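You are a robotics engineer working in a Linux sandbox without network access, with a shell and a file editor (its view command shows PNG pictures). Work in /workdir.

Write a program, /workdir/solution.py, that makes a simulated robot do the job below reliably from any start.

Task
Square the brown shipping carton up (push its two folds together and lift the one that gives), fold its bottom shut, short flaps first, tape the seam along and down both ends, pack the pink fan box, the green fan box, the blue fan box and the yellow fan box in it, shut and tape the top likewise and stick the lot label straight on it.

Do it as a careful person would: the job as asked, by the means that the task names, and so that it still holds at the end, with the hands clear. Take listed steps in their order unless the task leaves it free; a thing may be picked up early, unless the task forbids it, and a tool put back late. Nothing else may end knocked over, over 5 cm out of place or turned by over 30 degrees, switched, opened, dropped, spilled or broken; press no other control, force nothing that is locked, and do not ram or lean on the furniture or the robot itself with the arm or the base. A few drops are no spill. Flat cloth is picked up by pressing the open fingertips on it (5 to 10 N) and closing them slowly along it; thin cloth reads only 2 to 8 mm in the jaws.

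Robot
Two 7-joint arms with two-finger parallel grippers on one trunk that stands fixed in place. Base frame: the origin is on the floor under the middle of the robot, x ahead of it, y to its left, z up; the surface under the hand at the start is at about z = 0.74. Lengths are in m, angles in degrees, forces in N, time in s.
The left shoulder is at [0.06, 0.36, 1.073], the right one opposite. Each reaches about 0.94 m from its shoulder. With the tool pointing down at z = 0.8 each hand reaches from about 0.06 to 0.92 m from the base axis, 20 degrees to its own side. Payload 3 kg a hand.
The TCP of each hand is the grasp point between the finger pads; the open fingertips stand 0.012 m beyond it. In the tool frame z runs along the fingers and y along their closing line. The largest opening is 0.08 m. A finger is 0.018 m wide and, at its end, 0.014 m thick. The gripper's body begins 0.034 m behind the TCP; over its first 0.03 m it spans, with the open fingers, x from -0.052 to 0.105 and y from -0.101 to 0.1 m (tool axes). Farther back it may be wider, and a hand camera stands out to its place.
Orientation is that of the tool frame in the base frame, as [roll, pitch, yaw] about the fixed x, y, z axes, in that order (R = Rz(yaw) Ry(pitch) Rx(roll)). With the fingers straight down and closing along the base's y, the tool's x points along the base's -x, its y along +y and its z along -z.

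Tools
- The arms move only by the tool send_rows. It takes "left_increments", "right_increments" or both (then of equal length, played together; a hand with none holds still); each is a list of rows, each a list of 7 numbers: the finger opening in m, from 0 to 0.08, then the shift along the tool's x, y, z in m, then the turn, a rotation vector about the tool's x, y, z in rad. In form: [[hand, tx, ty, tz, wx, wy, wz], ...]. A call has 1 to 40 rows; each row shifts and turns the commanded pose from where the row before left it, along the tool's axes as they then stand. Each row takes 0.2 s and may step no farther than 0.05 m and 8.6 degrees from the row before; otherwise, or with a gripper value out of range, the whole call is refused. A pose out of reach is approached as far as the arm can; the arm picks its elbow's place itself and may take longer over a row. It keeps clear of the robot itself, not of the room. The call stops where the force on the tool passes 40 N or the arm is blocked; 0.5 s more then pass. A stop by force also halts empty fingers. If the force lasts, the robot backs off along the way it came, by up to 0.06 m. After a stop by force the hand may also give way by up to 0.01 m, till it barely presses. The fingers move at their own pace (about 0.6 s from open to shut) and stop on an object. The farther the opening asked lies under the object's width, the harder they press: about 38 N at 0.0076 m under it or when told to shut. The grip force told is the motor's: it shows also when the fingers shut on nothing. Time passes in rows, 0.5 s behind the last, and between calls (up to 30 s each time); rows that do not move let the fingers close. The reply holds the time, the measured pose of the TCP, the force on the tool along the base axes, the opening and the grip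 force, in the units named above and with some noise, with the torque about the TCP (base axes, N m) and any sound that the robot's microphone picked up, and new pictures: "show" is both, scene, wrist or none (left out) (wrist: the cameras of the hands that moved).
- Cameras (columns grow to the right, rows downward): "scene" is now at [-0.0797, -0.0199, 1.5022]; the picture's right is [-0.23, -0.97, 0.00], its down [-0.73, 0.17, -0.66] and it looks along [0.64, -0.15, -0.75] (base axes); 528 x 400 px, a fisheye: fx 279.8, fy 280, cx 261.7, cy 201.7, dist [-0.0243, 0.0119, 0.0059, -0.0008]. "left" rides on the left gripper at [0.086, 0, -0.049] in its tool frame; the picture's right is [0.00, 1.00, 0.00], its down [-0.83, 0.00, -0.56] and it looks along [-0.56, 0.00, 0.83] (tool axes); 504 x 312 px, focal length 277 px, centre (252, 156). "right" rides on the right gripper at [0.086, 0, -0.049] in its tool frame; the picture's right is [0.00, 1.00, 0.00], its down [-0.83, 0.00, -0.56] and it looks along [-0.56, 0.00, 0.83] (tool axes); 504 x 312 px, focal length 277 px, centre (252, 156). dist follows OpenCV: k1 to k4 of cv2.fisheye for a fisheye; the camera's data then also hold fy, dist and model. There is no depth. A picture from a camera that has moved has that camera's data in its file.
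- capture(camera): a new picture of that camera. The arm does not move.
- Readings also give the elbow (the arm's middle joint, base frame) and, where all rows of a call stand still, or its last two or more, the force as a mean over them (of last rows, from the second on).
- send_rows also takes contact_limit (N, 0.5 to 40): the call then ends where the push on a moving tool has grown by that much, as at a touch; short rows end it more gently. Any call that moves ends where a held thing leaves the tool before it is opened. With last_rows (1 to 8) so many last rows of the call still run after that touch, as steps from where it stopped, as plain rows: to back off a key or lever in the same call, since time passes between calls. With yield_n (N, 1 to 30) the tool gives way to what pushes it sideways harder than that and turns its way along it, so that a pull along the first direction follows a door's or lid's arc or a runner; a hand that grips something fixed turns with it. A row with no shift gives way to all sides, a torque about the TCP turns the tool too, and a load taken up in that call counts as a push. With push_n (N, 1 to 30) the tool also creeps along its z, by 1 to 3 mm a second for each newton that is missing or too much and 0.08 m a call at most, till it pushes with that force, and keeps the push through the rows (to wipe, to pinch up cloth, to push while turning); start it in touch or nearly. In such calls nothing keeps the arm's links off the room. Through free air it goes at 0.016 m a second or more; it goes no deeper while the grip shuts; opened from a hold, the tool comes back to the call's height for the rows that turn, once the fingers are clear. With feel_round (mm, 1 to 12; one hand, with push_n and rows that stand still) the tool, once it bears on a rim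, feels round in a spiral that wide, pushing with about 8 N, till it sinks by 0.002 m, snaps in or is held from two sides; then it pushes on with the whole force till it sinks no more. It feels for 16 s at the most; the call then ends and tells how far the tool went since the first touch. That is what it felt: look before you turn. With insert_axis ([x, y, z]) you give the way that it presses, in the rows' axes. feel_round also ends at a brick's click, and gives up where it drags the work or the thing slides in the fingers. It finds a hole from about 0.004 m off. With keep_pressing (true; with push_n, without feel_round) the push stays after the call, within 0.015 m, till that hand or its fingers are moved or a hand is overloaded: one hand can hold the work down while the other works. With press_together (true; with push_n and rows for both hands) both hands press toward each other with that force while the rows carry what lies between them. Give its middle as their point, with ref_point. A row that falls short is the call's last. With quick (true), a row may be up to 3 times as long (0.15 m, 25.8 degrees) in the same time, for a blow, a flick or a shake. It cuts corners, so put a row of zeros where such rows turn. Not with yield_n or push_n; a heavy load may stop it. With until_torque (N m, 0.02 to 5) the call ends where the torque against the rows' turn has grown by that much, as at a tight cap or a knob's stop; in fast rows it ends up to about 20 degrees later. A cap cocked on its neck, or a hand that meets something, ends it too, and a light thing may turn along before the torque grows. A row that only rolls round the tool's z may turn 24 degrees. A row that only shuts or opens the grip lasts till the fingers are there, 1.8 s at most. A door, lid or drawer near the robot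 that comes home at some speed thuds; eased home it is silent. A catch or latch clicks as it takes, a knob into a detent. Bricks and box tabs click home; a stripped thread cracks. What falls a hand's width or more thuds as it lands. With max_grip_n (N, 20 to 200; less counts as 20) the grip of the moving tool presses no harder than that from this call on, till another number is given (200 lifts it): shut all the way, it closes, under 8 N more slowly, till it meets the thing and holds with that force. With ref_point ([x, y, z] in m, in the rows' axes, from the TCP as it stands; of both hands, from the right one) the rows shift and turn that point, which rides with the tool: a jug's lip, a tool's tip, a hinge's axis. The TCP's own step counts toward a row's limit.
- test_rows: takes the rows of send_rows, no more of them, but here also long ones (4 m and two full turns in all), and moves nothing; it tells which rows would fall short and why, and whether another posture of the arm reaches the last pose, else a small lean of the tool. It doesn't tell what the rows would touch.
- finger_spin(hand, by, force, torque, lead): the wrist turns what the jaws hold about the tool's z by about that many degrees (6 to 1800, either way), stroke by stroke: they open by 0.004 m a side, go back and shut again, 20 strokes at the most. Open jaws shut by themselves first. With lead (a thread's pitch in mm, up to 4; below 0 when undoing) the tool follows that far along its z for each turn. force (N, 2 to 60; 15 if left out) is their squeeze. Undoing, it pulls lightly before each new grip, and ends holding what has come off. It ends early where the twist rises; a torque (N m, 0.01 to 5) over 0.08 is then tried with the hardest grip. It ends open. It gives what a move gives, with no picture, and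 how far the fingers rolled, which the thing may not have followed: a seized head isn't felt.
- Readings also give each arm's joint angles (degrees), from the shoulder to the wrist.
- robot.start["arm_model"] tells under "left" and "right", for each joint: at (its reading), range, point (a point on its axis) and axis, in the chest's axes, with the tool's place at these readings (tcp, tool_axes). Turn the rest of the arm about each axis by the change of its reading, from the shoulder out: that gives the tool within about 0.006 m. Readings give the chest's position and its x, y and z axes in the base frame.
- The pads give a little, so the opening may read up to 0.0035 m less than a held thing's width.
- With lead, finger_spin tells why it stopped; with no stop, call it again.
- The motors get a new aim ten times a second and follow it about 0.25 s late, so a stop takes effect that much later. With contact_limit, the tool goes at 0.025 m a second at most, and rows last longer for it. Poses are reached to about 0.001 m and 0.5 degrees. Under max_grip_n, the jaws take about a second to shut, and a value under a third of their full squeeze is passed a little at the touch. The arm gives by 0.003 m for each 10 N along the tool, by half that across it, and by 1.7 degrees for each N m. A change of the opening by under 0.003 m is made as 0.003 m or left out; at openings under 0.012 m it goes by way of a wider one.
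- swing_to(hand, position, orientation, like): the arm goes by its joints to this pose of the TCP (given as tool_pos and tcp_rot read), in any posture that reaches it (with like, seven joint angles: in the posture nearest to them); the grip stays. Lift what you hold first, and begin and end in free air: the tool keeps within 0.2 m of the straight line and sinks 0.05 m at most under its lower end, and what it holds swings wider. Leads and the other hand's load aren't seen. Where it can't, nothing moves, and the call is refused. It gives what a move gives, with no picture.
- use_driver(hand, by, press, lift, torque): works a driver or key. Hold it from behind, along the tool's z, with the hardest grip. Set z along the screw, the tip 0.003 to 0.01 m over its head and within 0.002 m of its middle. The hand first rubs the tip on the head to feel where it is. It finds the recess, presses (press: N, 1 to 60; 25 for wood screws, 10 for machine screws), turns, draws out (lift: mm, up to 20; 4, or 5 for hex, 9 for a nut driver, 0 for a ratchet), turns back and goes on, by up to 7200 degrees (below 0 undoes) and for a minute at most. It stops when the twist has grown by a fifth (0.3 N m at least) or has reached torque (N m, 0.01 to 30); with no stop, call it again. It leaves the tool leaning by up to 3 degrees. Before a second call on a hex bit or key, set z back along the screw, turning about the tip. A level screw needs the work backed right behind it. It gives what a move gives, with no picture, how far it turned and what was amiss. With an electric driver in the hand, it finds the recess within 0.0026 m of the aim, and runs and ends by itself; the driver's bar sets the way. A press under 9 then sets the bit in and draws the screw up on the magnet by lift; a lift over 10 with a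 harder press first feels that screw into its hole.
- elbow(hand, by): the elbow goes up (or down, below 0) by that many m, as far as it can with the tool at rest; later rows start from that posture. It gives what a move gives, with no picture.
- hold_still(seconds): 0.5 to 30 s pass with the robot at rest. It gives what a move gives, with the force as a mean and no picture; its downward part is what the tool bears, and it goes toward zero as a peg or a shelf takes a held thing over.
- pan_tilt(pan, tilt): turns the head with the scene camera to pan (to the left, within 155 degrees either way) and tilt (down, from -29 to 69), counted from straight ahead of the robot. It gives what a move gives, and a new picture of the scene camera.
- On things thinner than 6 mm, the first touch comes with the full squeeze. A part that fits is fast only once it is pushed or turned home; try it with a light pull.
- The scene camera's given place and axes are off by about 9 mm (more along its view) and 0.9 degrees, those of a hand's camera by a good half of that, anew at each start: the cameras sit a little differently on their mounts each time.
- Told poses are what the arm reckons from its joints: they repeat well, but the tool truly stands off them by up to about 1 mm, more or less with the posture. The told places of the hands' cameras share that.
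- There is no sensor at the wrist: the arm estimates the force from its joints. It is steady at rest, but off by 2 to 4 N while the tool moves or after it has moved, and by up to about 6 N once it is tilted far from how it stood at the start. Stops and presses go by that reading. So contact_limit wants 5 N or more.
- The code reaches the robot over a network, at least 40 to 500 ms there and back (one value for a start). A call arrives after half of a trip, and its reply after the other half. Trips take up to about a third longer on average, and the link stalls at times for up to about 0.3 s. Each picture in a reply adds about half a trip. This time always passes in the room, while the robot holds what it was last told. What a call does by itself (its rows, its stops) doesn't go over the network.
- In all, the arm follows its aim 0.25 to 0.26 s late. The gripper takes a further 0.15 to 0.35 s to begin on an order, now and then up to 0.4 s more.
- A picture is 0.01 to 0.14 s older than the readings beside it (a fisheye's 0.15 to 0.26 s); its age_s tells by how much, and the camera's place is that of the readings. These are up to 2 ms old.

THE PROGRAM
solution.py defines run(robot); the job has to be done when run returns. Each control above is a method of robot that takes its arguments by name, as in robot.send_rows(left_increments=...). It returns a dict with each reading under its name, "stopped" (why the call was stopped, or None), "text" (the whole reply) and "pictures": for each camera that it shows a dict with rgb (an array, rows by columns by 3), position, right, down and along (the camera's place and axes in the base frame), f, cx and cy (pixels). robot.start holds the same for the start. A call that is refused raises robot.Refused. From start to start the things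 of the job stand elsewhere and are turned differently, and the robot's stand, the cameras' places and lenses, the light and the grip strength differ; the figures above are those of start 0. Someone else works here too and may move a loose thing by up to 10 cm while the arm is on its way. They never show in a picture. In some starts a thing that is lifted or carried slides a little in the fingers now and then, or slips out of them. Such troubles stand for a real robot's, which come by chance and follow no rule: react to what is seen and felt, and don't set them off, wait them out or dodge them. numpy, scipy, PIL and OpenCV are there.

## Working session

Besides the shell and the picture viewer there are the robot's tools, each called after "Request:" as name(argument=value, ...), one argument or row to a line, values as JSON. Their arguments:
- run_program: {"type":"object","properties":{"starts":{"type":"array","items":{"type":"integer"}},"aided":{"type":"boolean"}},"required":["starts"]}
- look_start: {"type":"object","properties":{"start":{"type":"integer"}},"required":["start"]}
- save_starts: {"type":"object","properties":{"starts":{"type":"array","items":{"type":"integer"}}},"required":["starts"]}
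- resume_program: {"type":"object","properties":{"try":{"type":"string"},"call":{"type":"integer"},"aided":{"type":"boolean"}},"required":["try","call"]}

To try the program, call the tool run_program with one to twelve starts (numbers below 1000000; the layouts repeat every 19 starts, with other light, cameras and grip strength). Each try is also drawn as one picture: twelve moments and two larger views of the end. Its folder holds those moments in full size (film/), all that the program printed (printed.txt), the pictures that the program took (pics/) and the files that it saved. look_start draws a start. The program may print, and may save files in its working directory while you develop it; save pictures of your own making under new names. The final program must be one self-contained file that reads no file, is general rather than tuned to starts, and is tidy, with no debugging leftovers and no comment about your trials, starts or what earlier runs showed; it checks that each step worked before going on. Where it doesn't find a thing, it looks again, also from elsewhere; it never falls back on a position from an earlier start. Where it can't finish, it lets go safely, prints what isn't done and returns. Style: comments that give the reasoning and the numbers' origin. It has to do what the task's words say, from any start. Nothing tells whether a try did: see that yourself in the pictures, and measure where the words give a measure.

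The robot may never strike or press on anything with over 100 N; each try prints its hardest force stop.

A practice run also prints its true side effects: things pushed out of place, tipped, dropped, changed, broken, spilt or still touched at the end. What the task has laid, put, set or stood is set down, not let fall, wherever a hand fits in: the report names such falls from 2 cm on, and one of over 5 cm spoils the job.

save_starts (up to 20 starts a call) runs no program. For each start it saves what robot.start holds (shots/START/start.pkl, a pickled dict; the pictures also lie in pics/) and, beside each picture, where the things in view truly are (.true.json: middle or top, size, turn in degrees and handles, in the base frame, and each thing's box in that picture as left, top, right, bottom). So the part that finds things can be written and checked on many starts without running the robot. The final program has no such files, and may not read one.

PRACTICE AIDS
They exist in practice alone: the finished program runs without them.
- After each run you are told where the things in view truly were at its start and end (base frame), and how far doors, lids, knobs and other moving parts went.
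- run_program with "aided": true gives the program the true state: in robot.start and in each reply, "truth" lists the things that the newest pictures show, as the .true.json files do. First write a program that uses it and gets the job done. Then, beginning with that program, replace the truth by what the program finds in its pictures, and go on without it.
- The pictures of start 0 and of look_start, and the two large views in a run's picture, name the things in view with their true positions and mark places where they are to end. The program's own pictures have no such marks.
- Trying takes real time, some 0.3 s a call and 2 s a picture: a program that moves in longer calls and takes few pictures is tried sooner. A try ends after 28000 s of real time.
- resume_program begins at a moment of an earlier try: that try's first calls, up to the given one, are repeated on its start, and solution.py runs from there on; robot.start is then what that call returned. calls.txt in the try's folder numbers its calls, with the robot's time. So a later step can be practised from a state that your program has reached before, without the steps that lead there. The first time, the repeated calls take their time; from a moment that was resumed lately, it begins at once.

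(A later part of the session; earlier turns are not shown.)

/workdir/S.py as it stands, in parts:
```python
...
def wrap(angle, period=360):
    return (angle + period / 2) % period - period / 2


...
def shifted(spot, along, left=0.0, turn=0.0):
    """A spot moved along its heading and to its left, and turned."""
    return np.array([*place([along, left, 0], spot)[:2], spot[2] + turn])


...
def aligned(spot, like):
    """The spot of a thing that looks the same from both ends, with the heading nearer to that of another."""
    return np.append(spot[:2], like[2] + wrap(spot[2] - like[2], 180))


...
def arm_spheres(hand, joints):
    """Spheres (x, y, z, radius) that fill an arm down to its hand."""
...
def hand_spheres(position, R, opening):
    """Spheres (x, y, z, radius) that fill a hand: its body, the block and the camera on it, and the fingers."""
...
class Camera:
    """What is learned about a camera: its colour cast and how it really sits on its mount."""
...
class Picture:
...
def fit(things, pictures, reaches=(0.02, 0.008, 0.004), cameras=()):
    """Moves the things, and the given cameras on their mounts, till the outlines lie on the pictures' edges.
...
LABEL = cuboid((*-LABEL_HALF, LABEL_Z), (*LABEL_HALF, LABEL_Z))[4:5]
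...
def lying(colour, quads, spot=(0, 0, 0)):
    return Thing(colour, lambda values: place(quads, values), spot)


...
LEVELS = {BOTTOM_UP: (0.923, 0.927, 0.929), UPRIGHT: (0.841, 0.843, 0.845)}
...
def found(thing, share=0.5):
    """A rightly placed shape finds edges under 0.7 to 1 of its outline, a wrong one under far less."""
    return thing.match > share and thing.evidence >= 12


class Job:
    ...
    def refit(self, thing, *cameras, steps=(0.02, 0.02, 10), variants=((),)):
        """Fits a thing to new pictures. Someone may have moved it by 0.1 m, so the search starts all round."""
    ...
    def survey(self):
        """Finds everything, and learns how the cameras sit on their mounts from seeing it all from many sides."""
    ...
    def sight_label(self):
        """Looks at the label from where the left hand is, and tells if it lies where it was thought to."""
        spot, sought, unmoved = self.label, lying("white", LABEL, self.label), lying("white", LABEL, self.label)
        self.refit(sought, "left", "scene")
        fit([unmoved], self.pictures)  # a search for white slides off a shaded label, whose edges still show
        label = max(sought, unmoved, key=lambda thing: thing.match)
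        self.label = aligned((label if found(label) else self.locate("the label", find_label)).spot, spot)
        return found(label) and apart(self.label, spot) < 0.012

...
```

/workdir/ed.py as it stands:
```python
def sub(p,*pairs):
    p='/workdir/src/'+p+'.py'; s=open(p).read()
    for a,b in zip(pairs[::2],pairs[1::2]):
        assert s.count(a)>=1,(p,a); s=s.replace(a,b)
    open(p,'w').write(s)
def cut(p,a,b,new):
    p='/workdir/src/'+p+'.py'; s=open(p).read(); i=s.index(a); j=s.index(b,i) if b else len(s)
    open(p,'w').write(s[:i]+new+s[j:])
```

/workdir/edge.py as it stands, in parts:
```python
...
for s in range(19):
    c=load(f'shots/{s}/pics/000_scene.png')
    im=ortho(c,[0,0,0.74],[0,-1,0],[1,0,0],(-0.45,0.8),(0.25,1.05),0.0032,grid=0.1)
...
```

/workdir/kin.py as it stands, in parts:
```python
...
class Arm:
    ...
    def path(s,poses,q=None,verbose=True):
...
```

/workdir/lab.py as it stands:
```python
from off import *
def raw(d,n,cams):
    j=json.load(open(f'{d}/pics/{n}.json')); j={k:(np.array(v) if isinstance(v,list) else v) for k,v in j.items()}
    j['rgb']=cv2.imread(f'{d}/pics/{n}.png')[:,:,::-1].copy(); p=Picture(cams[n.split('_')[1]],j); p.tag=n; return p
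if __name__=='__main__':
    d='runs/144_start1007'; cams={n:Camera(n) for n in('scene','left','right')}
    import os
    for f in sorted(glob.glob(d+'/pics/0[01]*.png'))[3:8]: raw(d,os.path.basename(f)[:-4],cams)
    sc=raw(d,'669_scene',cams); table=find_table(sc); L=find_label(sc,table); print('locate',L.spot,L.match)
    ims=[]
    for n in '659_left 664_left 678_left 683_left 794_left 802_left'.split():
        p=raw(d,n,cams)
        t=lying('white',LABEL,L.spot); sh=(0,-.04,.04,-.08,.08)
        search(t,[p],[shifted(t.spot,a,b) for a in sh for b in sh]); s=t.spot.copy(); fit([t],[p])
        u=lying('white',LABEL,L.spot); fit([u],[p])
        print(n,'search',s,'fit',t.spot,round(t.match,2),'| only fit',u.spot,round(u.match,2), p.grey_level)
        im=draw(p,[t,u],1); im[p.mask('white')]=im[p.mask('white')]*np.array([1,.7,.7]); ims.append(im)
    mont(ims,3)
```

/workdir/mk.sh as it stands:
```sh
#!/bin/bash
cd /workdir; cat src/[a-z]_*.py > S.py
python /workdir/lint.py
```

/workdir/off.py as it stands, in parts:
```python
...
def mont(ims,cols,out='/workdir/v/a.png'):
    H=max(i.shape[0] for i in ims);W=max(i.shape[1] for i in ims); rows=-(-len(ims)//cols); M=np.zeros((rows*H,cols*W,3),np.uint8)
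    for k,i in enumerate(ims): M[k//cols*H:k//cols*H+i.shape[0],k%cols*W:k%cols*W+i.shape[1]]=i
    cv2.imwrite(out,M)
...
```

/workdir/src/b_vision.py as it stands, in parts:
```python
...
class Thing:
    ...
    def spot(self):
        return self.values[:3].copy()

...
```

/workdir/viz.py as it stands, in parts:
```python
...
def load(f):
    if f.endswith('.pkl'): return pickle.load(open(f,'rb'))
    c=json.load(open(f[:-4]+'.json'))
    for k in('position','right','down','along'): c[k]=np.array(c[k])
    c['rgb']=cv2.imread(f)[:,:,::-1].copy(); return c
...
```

```bash
cd /workdir; grep -n "^def shifted" -A3 S.py; python3 - <<'E'
from ed import *
cut('g_job','''        spot, sought, unmoved =''','''        self.label = aligned((label if found''','''        spot, sought = self.label, lying("white", LABEL, self.label)
        self.refit(sought, "left", "scene")
        # A search for white slides off a label's shaded end, whose edges still show; so the edges choose among some places.
        starts = spot, *(shifted(sought.spot, along, 0) for along in (0, -0.03, 0.03))
        labels = [lying("white", LABEL, start) for start in starts]
        for label in labels:
            fit([label], self.pictures)
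        label = max(labels, key=lambda label: label.match)
''')
E
./mk.sh; python3 labreg.py S > /tmp/o2 2>&1 &
cat > surreg.py <<'E'
import sys,pickle,glob,importlib,numpy as np,cv2
M=importlib.import_module(sys.argv[1])
class R: pass
out=[]
for d in sorted(glob.glob('runs/14[0-3]_*')):
    ks=[pickle.load(open(f,'rb')) for f in sorted(glob.glob(d+'/p*.pkl'))[:int(sys.argv[2])]]
    if not ks[0]['truth']: continue
    cams={n:M.Camera(n) for n in('scene','left','right')}
    ps=[M.Picture(cams[k['name']],k['data'],np.concatenate([M.arm_spheres(h,k['joints'][h]) for h in M.HANDS]+[M.hand_spheres(*k['pose'][h]) for h in M.HANDS])) for k in ks]
    t=ks[0]['truth']; t={x['name']:x for x in (t['things'] if isinstance(t,dict) else t)}
    j=M.Job.__new__(M.Job); j.rig=R(); j.rig.call=lambda *a,**k:0; j.rig.cameras=cams; j.outlooks=lambda:iter(ps); j.park=lambda *a:0
    try: j.survey()
    except M.Trouble as e: print(d,e); continue
    out.append([np.linalg.norm(j.label[:2]-t['lot label']['centre'][:2]),*j.leaflet,*j.carton,*j.gun,*np.concatenate([c.error for c in cams.values()])])
np.save(f'/tmp/sur_{sys.argv[1]}.npy',out)
E
grep -n "def outlooks" -A16 S.py; ls runs/143_start184 | grep '^p00'| tr '\n' ' '; wait; cat /tmp/o2
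```

```text
85:def shifted(spot, along, left=0.0, turn=0.0):
86-    """A spot moved along its heading and to its left, and turned."""
87-    return np.array([*place([along, left, 0], spot)[:2], spot[2] + turn])
88-
1830:    def outlooks(self, views=VIEWS):
1831-        """Pictures of the table from one place after another, for as long as they are asked for."""
1832-        self.park(*HANDS)
1833-        yield self.rig.picture("scene")
1834-        for hand, (target, yaws) in views.items():
1835-            for yaw in yaws:
1836-                self.fly(**{hand: within_reach(hand, gaze(np.array(target), yaw, 0.48))})
1837-                yield self.rig.picture(hand)
1838-            self.park(hand)
1839-
1840-    def locate(self, what, finder, pictures=(), share=0.5):
1841-        """Searches the whole table for a thing, in the given pictures and then in new ones."""
1842-        for picture in itertools.chain(pictures, self.outlooks()):
1843-            with contextlib.suppress(Trouble):
1844-                thing = finder(picture, self.table)
1845-                fit([thing], [picture])
1846-                if found(thing, share):
p000_scene.pkl p001_left.pkl p002_left.pkl p003_left.pkl p004_right.pkl p005_right.pkl p006_right.pkl p007_scene.pkl p008_left.pkl p009_scene.pkl S plain        n 72 lost 0 wrong(>8mm) 0 median 1.2 p90 2.2
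S shade .3     n 72 lost 0 wrong(>8mm) 0 median 1.2 p90 2.2
S shade .4     n 72 lost 0 wrong(>8mm) 0 median 1.3 p90 2.2
S moved        n 72 lost 0 wrong(>8mm) 0 median 1.2 p90 2.2
S moved 2cm    n 72 lost 0 wrong(>8mm) 0 median 1.2 p90 2.2
S moved+shade  n 72 lost 12 wrong(>8mm) 1 median 1.3 p90 2.5
```

```bash
cd /workdir; python3 -c "
from ed import *
sub('g_job','shifted(sought.spot, along, 0)','shifted(sought.spot, along)')"; ./mk.sh; grep -n "^VIEWS" -A2 S.py; python3 surreg.py S144 7 & python3 surreg.py S 7; wait; python3 - <<'E'
import numpy as np
np.set_printoptions(precision=4,suppress=True,linewidth=200)
a,b=np.load('/tmp/sur_S144.npy'),np.load('/tmp/sur_S.npy'); print(a.shape,b.shape)
print('label err max',a[:,0].max(),b[:,0].max(),'mean',a[:,0].mean(),b[:,0].mean()); print('max diff',abs(a-b).max(0))
E
cat > lab3.py <<'E'
from lab import *
import os
d='runs/144_start1007'; cams={n:Camera(n) for n in('scene','left','right')}
for f in sorted(glob.glob(d+'/pics/0[01]*.png'))[3:8]: raw(d,os.path.basename(f)[:-4],cams)
class R: pass
for n in (659,664,678,683,697,702,724,729,743,748,762,767,789,794,802,827,832):
    p=raw(d,f'{n}_left',cams); j=Job.__new__(Job); j.rig=R(); j.rig.picture=lambda _:p; j.table=None; j.label=np.array([0.765,-0.161,14.])
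    print(n,j.sight_label(),j.label,end=' | ')
E
python3 lab3.py
```

```text
1718:VIEWS = {"left": ((0.54, 0.08, TABLE), (-170, -80, 30)), "right": ((0.54, -0.35, TABLE), (170, 80, -30))}
1719-
1720-
(42, 28) (42, 28)
label err max 0.002014064018867756 0.002037236617068818 mean 0.001027072547563677 0.0010330602515310062
max diff [0.0001 0.0005 0.0002 0.158  0.     0.0001 0.0178 0.0001 0.0001 0.0252 0.0004 0.0005 0.0004 0.0005 0.0004 0.0004 0.0002 0.0003 0.0001 0.0006 0.0004 0.0004 0.0003 0.0003 0.0001 0.0005 0.0005 0.0002]
659 True [ 0.7629 -0.1629 14.6899] | 664 True [ 0.764  -0.1632 14.7114] | 678 True [ 0.7632 -0.1627 14.6995] | 683 True [ 0.7636 -0.163  14.6834] | 697 True [ 0.7628 -0.1631 14.6556] | 702 True [ 0.7636 -0.1627 14.6705] | 724 True [ 0.7627 -0.1628 14.6992] | 729 True [ 0.7635 -0.1627 14.6861] | 743 True [ 0.7629 -0.1631 14.6544] | 748 True [ 0.7636 -0.163  14.6601] | 762 True [ 0.7628 -0.1626 14.6904] | 767 True [ 0.7634 -0.1631 14.6502] | 789 True [ 0.7633 -0.163  14.7022] | 794 True [ 0.7636 -0.1629 14.6764] | 802 True [ 0.763  -0.163  14.6432] | 827 True [ 0.7631 -0.1631 14.6736] | 832 True [ 0.7601 -0.1604 14.5939] | 
```

```bash
cd /workdir; cat runs/144_start1005/printed.txt; grep -n "could not be brought back" -B62 -A3 S.py
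```

```text
Trying again because a move ended early (stopped in row 21 (right hand): the held thing left the tool; the commanded pose is now the measured one).
Trying again because the tape gun could not be brought back.
Trying again because a move ended early (stopped in row 4 (right hand): the held thing left the tool; the commanded pose is now the measured one).
2301-        raise Trouble("the tape gun could not be picked up")
2302-
2303-    def tow_gun(self, gun):
2304-        way = plan_towing(gun, self.gun_home, self.table, self.blocks_around("gun"))
2305-        self.fly(right=short_of(way[0]), wrist=-40)  # as the last joint stands at its place
2306-        with contextlib.suppress(Touched, Dropped, FellShort):
2307-            if self.grip_handle(way[0]):
2308-                self.rig.move(right=way, step=0.008, turn=3)
2309-        self.rig.grip("right", 0.05)
2310-
2311-    def lift_gun(self, gun):
2312-        way = plan_righting(gun, self.table, self.blocks_around("gun"))
2313-        self.fly(right=short_of(way[0]))
2314-        if self.take_gun(way):
2315-            if (gun.carrying(ROLLER) - axes(self.carton)[0]) @ heading(self.carton[2]) > -HALF_LENGTH - 0.06:
2316-                self.rise("right", to=GUN_CLEAR_Z)
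2317-            self.measure_hold()  # a gun that lay upside down does not swing all the way round
2318-            self.return_gun()
2319-
2320-    def shove_gun(self, gun):
2321-        hand = "left" if gun.position[1] > self.carton[1] else "right"
2322-        self.shove(*plan_gun_shove(hand, gun, self.gun_home, self.table, self.blocks_around("gun")))
2323-
2324-    def move_carton_from(self, gun):
2325-        spot, tilt = plan_making_way(gun, self.gun_home, self.carton, self.stance, self.table, self.fixed_blocks("gun"))
2326-        passed = [rims(made_up(self.stance, self.carton + (spot - self.carton) * share).quads()) for share in (0.5, 1)]
2327-        self.clear_away(*passed, *carrying_uses(spot, self.stance, tilt))
2328-        self.carry_carton(spot, tilt)
2329-
2330-    def move_boxes_from(self, gun):
2331-        near = rims(gun.carrying(GUN)) + [0, 0, 0, 0.09]
2332-        for colour in [colour for colour, spot in self.boxes.items() if gap(near, [box_block(spot)]) < 0]:
2333-            with contextlib.suppress(NoRoom):
2334-                return self.move_box(colour, near)
2335-        raise NoRoom("no box by the tape gun can be moved")
2336-
2337-    def fetch_gun(self, gun):
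2338-        """One step towards a fallen gun lying at its place: the first remedy that there is room for."""
2339-        remedies = [self.tow_gun, self.lift_gun] if gun.R[2, 2] > 0 else [self.lift_gun, self.tow_gun]
2340-        remedies += [self.shove_gun, self.move_carton_from] if on_edge(gun) else [self.move_carton_from, self.shove_gun]
2341-        for remedy in (*remedies, self.move_boxes_from):
2342-            with contextlib.suppress(NoRoom):
2343-                return remedy(gun)
2344-        raise Trouble("there is no room for the fingers at the tape gun")
2345-
2346-    def recover_gun(self):
2347-        """Gets a gun that has slipped out back to its place, and the right way up."""
2348-        def look(views):
2349-            return without_carton(list(self.outlooks(views)), self.carton_shape(), LEVELS[self.stance][2])
2350-
2351-        for _ in range(8):
2352-            self.locate_boxes()
2353-            pictures = look(VIEWS)
2354-            part = find_gun_part(pictures, self.table)
2355-            pictures += look({"left": (part, (70, -10, -90))} if part[1] > self.carton[1] else {"right": (part, (-70, 10, 90))})
2356-            gun = find_fallen_gun(pictures, find_gun_part(pictures, self.table))
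2357-            self.gun = np.append(gun.position[:2], bearing(gun.R[:, 0]))
2358-            self.gun_out = gun.R[2, 2] < cosd(15) or apart(self.gun, self.gun_home) > 0.03
2359-            if self.gun_out:
2360-                self.fetch_gun(gun)
2361-            if not self.gun_out:
2362-                return
2363:        raise Trouble("the tape gun could not be brought back")
2364-
2365-    def measure_hold(self):
2366-        """The gun may have slid in the jaws, so the left camera sees how it sits."""
```

```bash
cd /workdir; ls runs/144_start1005/pics | grep png | sort -n | sed 's/.png//;s/_scene/s/;s/_left/l/;s/_right/r/' | tr '\n' ' '; grep -n "left the\|stopp" runs/144_start1005/calls.txt | head
```

```text
000l 000r 000s 001s 007s 010l 015l 020l 027r 032r 037r 042s 047l 048s 050l 051s 067s 073s 084s 085l 086r 092s 097s 114s 115l 116r 120s 125s 139s 140l 141r 145s 156s 157l 158r 175s 176l 177r 183r 184s 186r 187s 198l 200s 209l 210r 221r 231l 233s 243l 244r 258s 259l 260r 264s 265s 268l 272l 276l 282r 287r 291r 295s 298r 301r 304r 316s 317s 320l 324l 328l 334r 338r 343r 347s 350r 353r 356r 368s 369s 372l 376l 380l 386r 390r 394r 399s 402r 405r 408r 421s 422s 425l 429l 433l 439r 443r 447r 451s 454r 457r 460r 472s 473s 476l 480l 484l 490r 494r 498r 502s 505r 508r 511r 523s 524s 527l 531l 535l 541r 545r 549r 553s 556r 559r 562r 575s 576s 579l 583l 587l 593r 597r 601r 605s 608r 611r 614r 624s 625s 628l 632l 636l 642r 646r 650r 654s 657r 660r 663r 679s 680l 681r 685s 686s 689l 693l 697l 703r 707r 711r 715s 718r 721r 724r 739l 749r 750s 755s 756l 757r 761s 765s 777s 778l 779r 783s 787s 799s 800l 801r 805s 809l 810s 812l 813s 819l 833l 838s 839l 840r 844s 848l 849s 851l 852s 858l 872l 877s 878l 879r 883s 887l 888s 890l 891s 897l 911l 916s 917l 918r 922s 926l 927s 929l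 930s 942s 946l 947s 949l 950s 956l 966l 971s 972l 973r 977s 988s 989l 990r 1006s 1007l 1008r 1014r 1015s 1017r 1018s 1028l 1030s 1038l 1039r 1048r 1057l 1059s 1068l 1069r 1085l 1097s 1098l 1099r 1103s 1104s 1107l 1111l 1115l 1121r 1125r 1129r 1133s 1136r 1139r 1142r 1153s 1154s 1157l 1161l 1165l 1171r 1175r 1179r 1183s 1186r 1189r 1192r 1202s 1203s 1206l 1210l 1214l 1220r 1224r 1228r 1232s 1235r 1238r 1241r 1244s 1248s 1260s 1261l 1262r 1266s 1267s 1270l 1274l 1278l 1284r 1288r 1292r 1296s 1299r 1302r 1305r 1318s 1319s 1322l 1326l 1330l 1336r 1340r 1344r 1348s 1351r 1354r 1357r 1363s 1364l 1365r 1370l 1371s 1376s 1388s 1389l 1390r 1395l 1396s 1400l 1401s 1416s 1420s 1440s 1441l 1442r 
```

```bash
cd /workdir; python3 - <<'E'
from off import *
d='runs/144_start1005/pics/'
ims=[]
for n in '032_right 301_right 353_right 405_right 457_right 508_right 559_right 611_right 660_right 721_right 749_right'.split():
    im=cv2.imread(d+n+'.png'); cv2.putText(im,n,(3,14),0,0.5,(0,255,255),1); ims.append(im)
mont(ims,3)
ims=[]
for n in '007 265 317 369 422 473 524 576 625 686 755'.split():
    im=cv2.resize(cv2.imread(d+n+'_scene.png')[60:270,170:480],None,fx=1.3,fy=1.3); cv2.putText(im,n,(3,14),0,0.5,(0,255,255),1); ims.append(im)
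mont(ims,4,'v/b.png')
E
sed -n '/^def plan_towing/,/^def plan_making_way/p' S.py; sed -n '/^def plan_making_way/,/^VIEWS/p' S.py | head -40; sed -n '305,316p;357,368p;615,624p;664,678p' runs/144_start1005/calls.txt | awk '{printf "%s:%s:%s ",$1,$2,$4}'
```

```text
def plan_towing(gun, home, table, blocks):
    """The hand's way that drags a lying gun to its place or, if it is upside down, to where it can be stood up.

    The way is straight, or goes to one side first.
    """
    def lying_at(spot):
        return Pose(axes(spot, GUN_Z)[0], rot(Z, spot[2]) @ rot(X, 180 * upside_down), 0.0)

    def rated_goal(spot):
        for turn in (0, -15, 15):
            yield from handle_ratings(rightings(lying_at(shifted(spot, 0, 0, turn)))[0], table, blocks)

    def way(via, lean):
        return [towing(between(a, b, share), lean) for a, b in ((gun, via), (via, goal)) for share in np.linspace(0, 1, 8)]

    def rated(candidate):
        via = candidate[0]
        yield float(abs(gun.R[2, 2]) > cosd(30))
        yield (depth_on(table, via.carrying(ROLL)) - 0.03) / 0.04
        yield from passing(GUN, gun, via, blocks) + passing(GUN, via, goal, blocks)
        yield from handle_ratings(way(*candidate), table, blocks)

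    upside_down = gun.R[2, 2] < 0
    spots = [home + (ahead, left, turn) for ahead in (0, 0.06, -0.06) for left in (0, 0.08) for turn in (0, -30, 60, -60, 90)]
    goal = lying_at(best_of(spots, rated_goal, "the tape gun", least=-math.inf) if upside_down else home)
    vias = [between(gun, goal, 0.5)] + [gun.moved(heading(angle) * aside) for aside in (0.08, 0.16) for angle in range(0, 360, 30)]
    return way(*best_of(itertools.product(vias, TOWING_LEANS), rated, "dragging the tape gun", least=0.8))


def gap_to_gun(spheres, gun):
    """For a gun that lies any way up."""
    return gap(np.column_stack([(spheres[:, :3] - gun.position) @ gun.R + Z * GUN_Z, spheres[:, 3]]), gun_blocks((0, 0, 0)))


def plan_making_way(gun, home, carton, stance, table, blocks):
def plan_making_way(gun, home, carton, stance, table, blocks):
    """Where to carry the carton to get at a gun that has fallen beside it, and the hands' tilt that clears the gun."""
    uses = [rims(gun.carrying(GUN)) + [0, 0, 0, 0.06]] if on_edge(gun) else handle_uses(plan_towing(gun, home, table, blocks))

    def clearance(spot):
        return min(ratings(uses, [carton_block(spot, stance)], 0.12 if on_edge(gun) else 0.025))

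    def rated_tilt(tilt):
        return [min(ease, gap_to_gun(spheres, gun) / 0.01) for spheres, ease in map(filled, carrying_uses(carton, stance, tilt))]

    def rated(spot):
        yield (depth_on(table, spot) - 0.089) / 0.02
        yield clearance(spot)
        yield from carrying_ratings(carton, spot, stance, tilt, blocks)

    tilt = best_of(CARRYING_TILTS, rated_tilt, "the hands at the carton", least=0.3)
    spots = [spot for spot in carrying_spots(carton, table) if -0.08 < spot[1] - carton[1] < 0.28 and spot[2] == carton[2]]
    return best_of(spots, rated, "the carton", least=max(0.3, clearance(carton) + 0.15)), tilt


def plan_gun_shove(hand, gun, home, table, blocks):
    """A gun on edge is pushed over or along at the top of its roll; a lying one is pushed at the roll, or turned at the handle.

    Where no push makes it ready to be picked up, one that brings it nearer to how it lay at first will do.
    """
    roll, ends = gun.carrying(ROLL), np.array([ROLL, (-0.09, -0.016, 0)])

    def astray(gun):
        return np.linalg.norm(gun.carrying(ends) - place(ends + Z * GUN_Z, home), axis=1).sum() + 0.4 * on_edge(gun)

    def outcome(moved):
        yield from passing(GUN, gun, moved, blocks)
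        yield (depth_on(table, moved.carrying(ROLL)) - 0.03) / 0.04
        ways = rightings(moved)[:5] if hand == "left" else [[towing(moved, lean)] for lean in TOWING_LEANS]
        ready = not on_edge(moved) and any(min(handle_ratings(way, table, blocks)) >= 1 for way in ways)
        yield 1 if ready else min(0.9, 1.5 * (astray(gun) - astray(moved)))

    if on_edge(gun):  # towards its side plate, it lands the right way up
        pushes = [(roll + Z * 0.038, turned_about(gun, roll - Z * 0.054 + heading(angle) * 0.027, rot(heading(angle + 90), 90)))
                  for angle in bearing(gun.R[:, 2]) + np.array([180, 0])]
305:652.2:send_rows 306:652.4:capture 307:653.3:send_rows 308:657.0:swing_to 309:657.8:send_rows 310:658.0:capture 311:662.3:swing_to 312:663.1:send_rows 313:663.3:capture 314:666.7:swing_to 315:667.5:send_rows 316:667.6:capture 357:756.7:send_rows 358:760.4:swing_to 359:761.2:send_rows 360:761.4:capture 361:765.7:swing_to 362:766.7:send_rows 363:766.8:capture 364:770.2:swing_to 365:771.0:send_rows 366:771.2:capture 367:774.0:swing_to 368:774.9:send_rows 615:1268.5:swing_to 616:1269.3:send_rows 617:1269.4:capture 618:1272.3:swing_to 619:1273.1:send_rows 620:1273.2:capture 621:1276.6:swing_to 622:1277.5:send_rows 623:1297.4:swing_to 624:1303.4:send_rows 664:1365.2:send_rows 665:1369.5:swing_to 666:1370.3:send_rows 667:1370.5:capture 668:1371.4:send_rows 669:1375.0:swing_to 670:1375.9:send_rows 671:1376.0:capture 672:1380.3:swing_to 673:1381.1:send_rows 674:1381.3:capture 675:1384.6:swing_to 676:1385.5:send_rows 677:1385.6:capture 678:1388.5:swing_to 
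```

View /workdir/v/a.png

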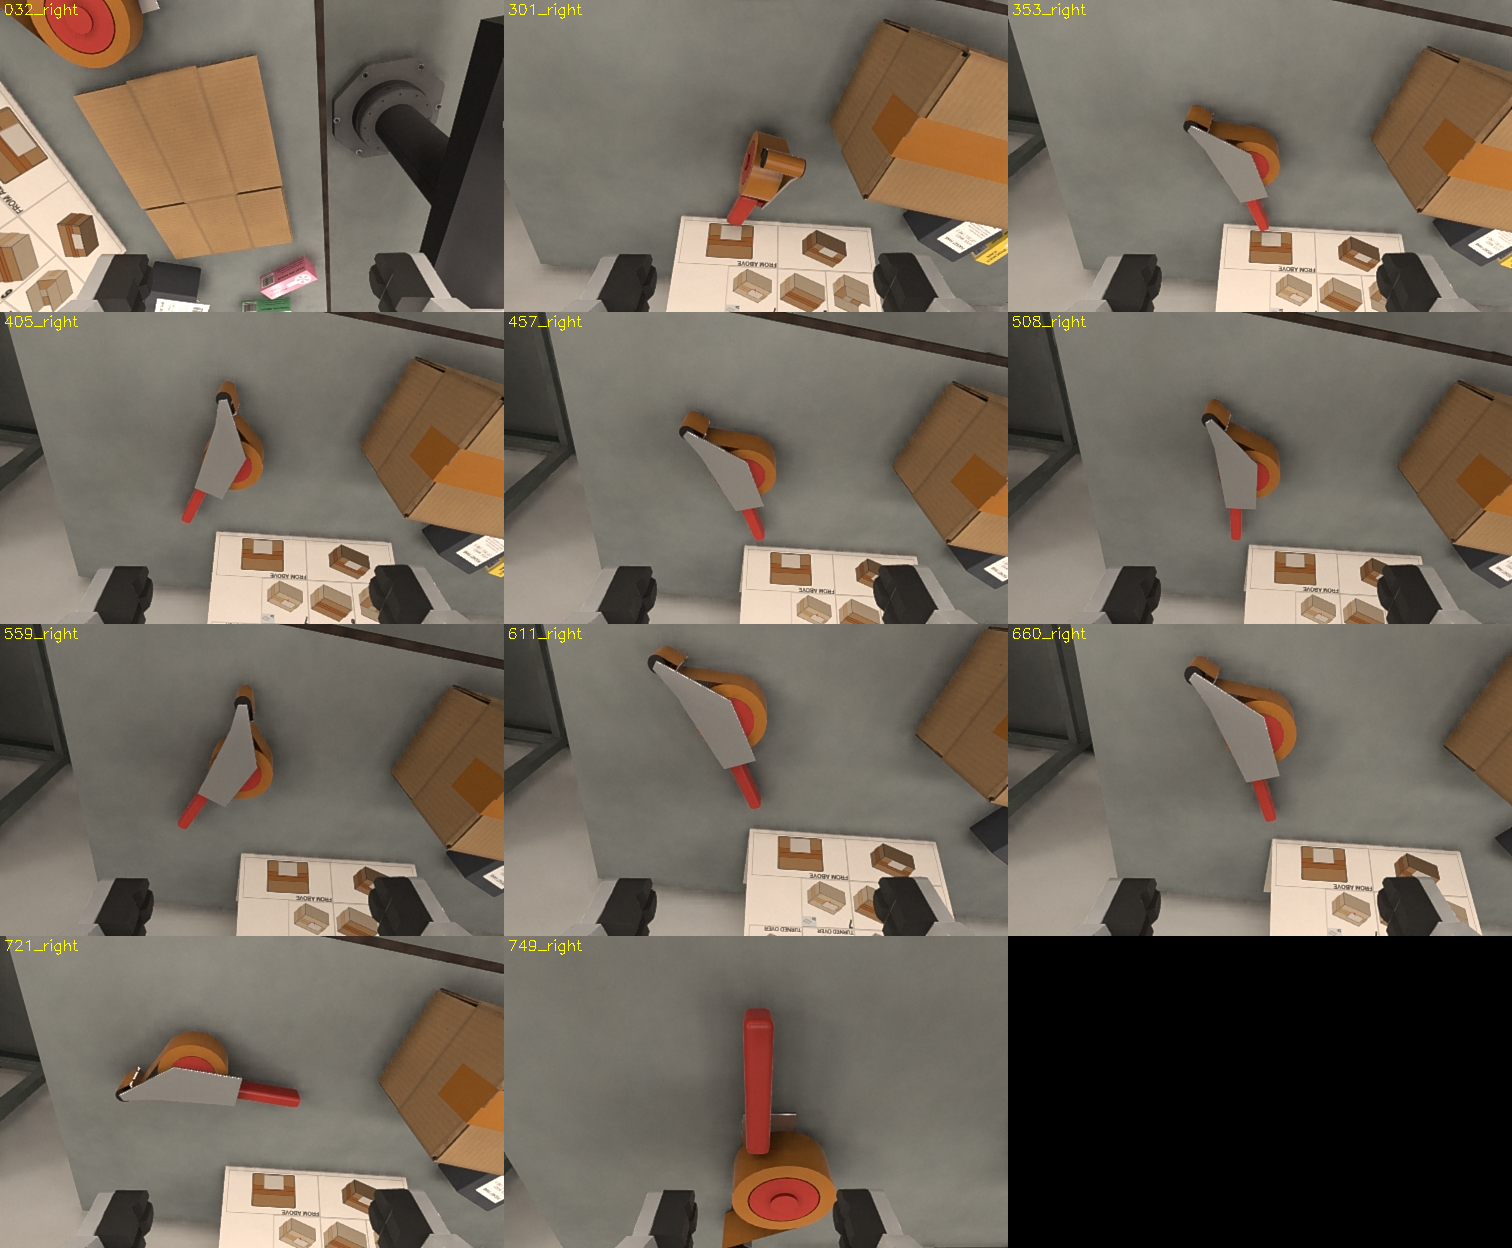

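View /workdir/v/b.png

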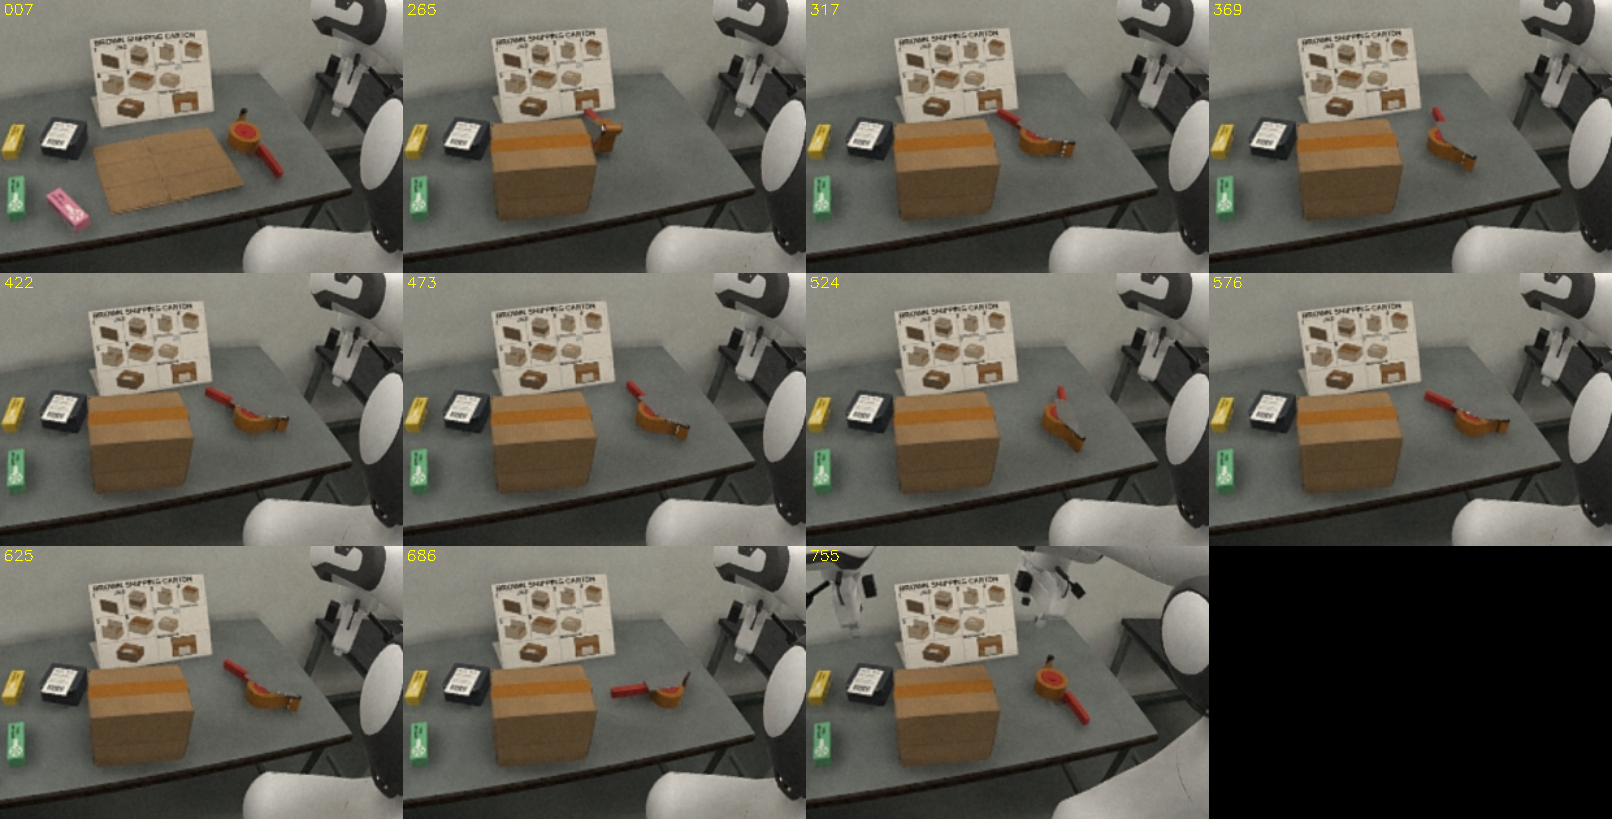

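```bash
cd /workdir; ./mk.sh && cp S.py solution.py && diff solution_run144.py solution.py; cp solution.py solution_run145.py; rm -rf src_bak145; cp -r src src_bak145; python3 -c "import solution"; df -h . | tail -1
```

```text
290c290
<         low, high = {"dark": (0, 0.55), "table": (0.6, 1.4), "white": (1.5, 99)}[colour]
---
>         low, high = {"dark": (0, 0.55), "table": (0.6, 1.4), "pale": (1.0, 99), "white": (1.5, 99)}[colour]
370,371c370,372
<     is_edge = ((pixels(picture.mask(thing.colour), line)[:, 2:-10] > 0.5) & (pixels(picture.clear, line)[:, 12:] > 0.99)
<                & (outside < (0.75 if thing.colour == "white" else 0.4) * inside))
---
>     colour, fall_to = ("pale", 0.75) if thing.colour == "white" else (thing.colour, 0.4)  # in a shadow, white is only pale
>     is_edge = ((pixels(picture.mask(colour), line)[:, 2:-10] > 0.5) & (pixels(picture.clear, line)[:, 12:] > 0.99)
>                & (outside < fall_to * inside))
2571,2574c2572,2581
<         spot, label = self.label, lying("white", LABEL, self.label)
<         seen = self.refit(label, "left", "scene")
<         self.label = aligned((label if seen else self.locate("the label", find_label)).spot, spot)
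<         return seen and apart(self.label, spot) < 0.012
---
>         spot, sought = self.label, lying("white", LABEL, self.label)
>         self.refit(sought, "left", "scene")
>         # A search for white slides off a label's shaded end, whose edges still show; so the edges choose among some places.
>         starts = spot, *(shifted(sought.spot, along) for along in (0, -0.03, 0.03))
>         labels = [lying("white", LABEL, start) for start in starts]
>         for label in labels:
>             fit([label], self.pictures)
>         label = max(labels, key=lambda label: label.match)
>         self.label = aligned((label if found(label) else self.locate("the label", find_label)).spot, spot)
>         return found(label) and apart(self.label, spot) < 0.012
/dev/vda        252G   18G   64G  22% /
```

```bash
cd /workdir; cat > labreg2.py <<'E'
import sys,pickle,glob,importlib,numpy as np,cv2
M=importlib.import_module(sys.argv[1])
def pic(k):
    c=M.Camera(k['name']); c.cast,c.error=k['cams'][k['name']]
    return M.Picture(c,k['data'],np.concatenate([M.arm_spheres(h,k['joints'][h]) for h in M.HANDS]+[M.hand_spheres(*k['pose'][h]) for h in M.HANDS]))
def tr(k):
    t=k['truth'] or []; return {x['name']:x for x in (t['things'] if isinstance(t,dict) else t)}
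A=[];B=[];C=[]
for d in sorted(glob.glob('runs/14[0-3]_*')):
    ks=[pickle.load(open(f,'rb')) for f in sorted(glob.glob(d+'/p*.pkl'))[-18:]]
    T=None
    for k in ks:
        l=tr(k).get('lot label')
        if l and abs(l['centre'][2]-0.815)<0.004: T=np.array([*l['centre'][:2],M.wrap(l['yaw']+90,180)])
        elif T is not None and k['name']=='scene' and l and l['centre'][2]>0.83:
            t=M.lying('white',M.LABEL,T); M.fit([t],[pic(k)]); A.append((t.match,t.evidence,M.found(t)))
    l=tr(ks[-1]).get('lot label')
    if l and abs(l['centre'][2]-0.845)<0.004:
        T=np.array([*l['centre'][:2],l['yaw']+90]); t=M.lying('white',M.LABEL+M.Z*(M.LEVELS[M.UPRIGHT][2]-M.LABEL_Z),T+[.003,.006,1]); M.fit([t],[pic(k) for k in ks[-3:]]); B.append((t.match,abs(t.spot[2]-T[2])))
A=np.array(A);B=np.array(B)
print(sys.argv[1],'empty feeder n',len(A),'max match/evidence',A.max(0)[:2],'found',A[:,2].sum(),'| on carton n',len(B),'min match',B[:,0].min().round(2),'max angle err',B[:,1].max().round(2))
E
python3 labreg2.py S144 & python3 labreg2.py S; wait
```

```text
S144 empty feeder n 81 max match/evidence [0. 0.] found 0.0 | on carton n 27 min match 0.99 max angle err 0.72
S empty feeder n 81 max match/evidence [0.06 3.  ] found 0.0 | on carton n 27 min match 0.99 max angle err 0.72
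```

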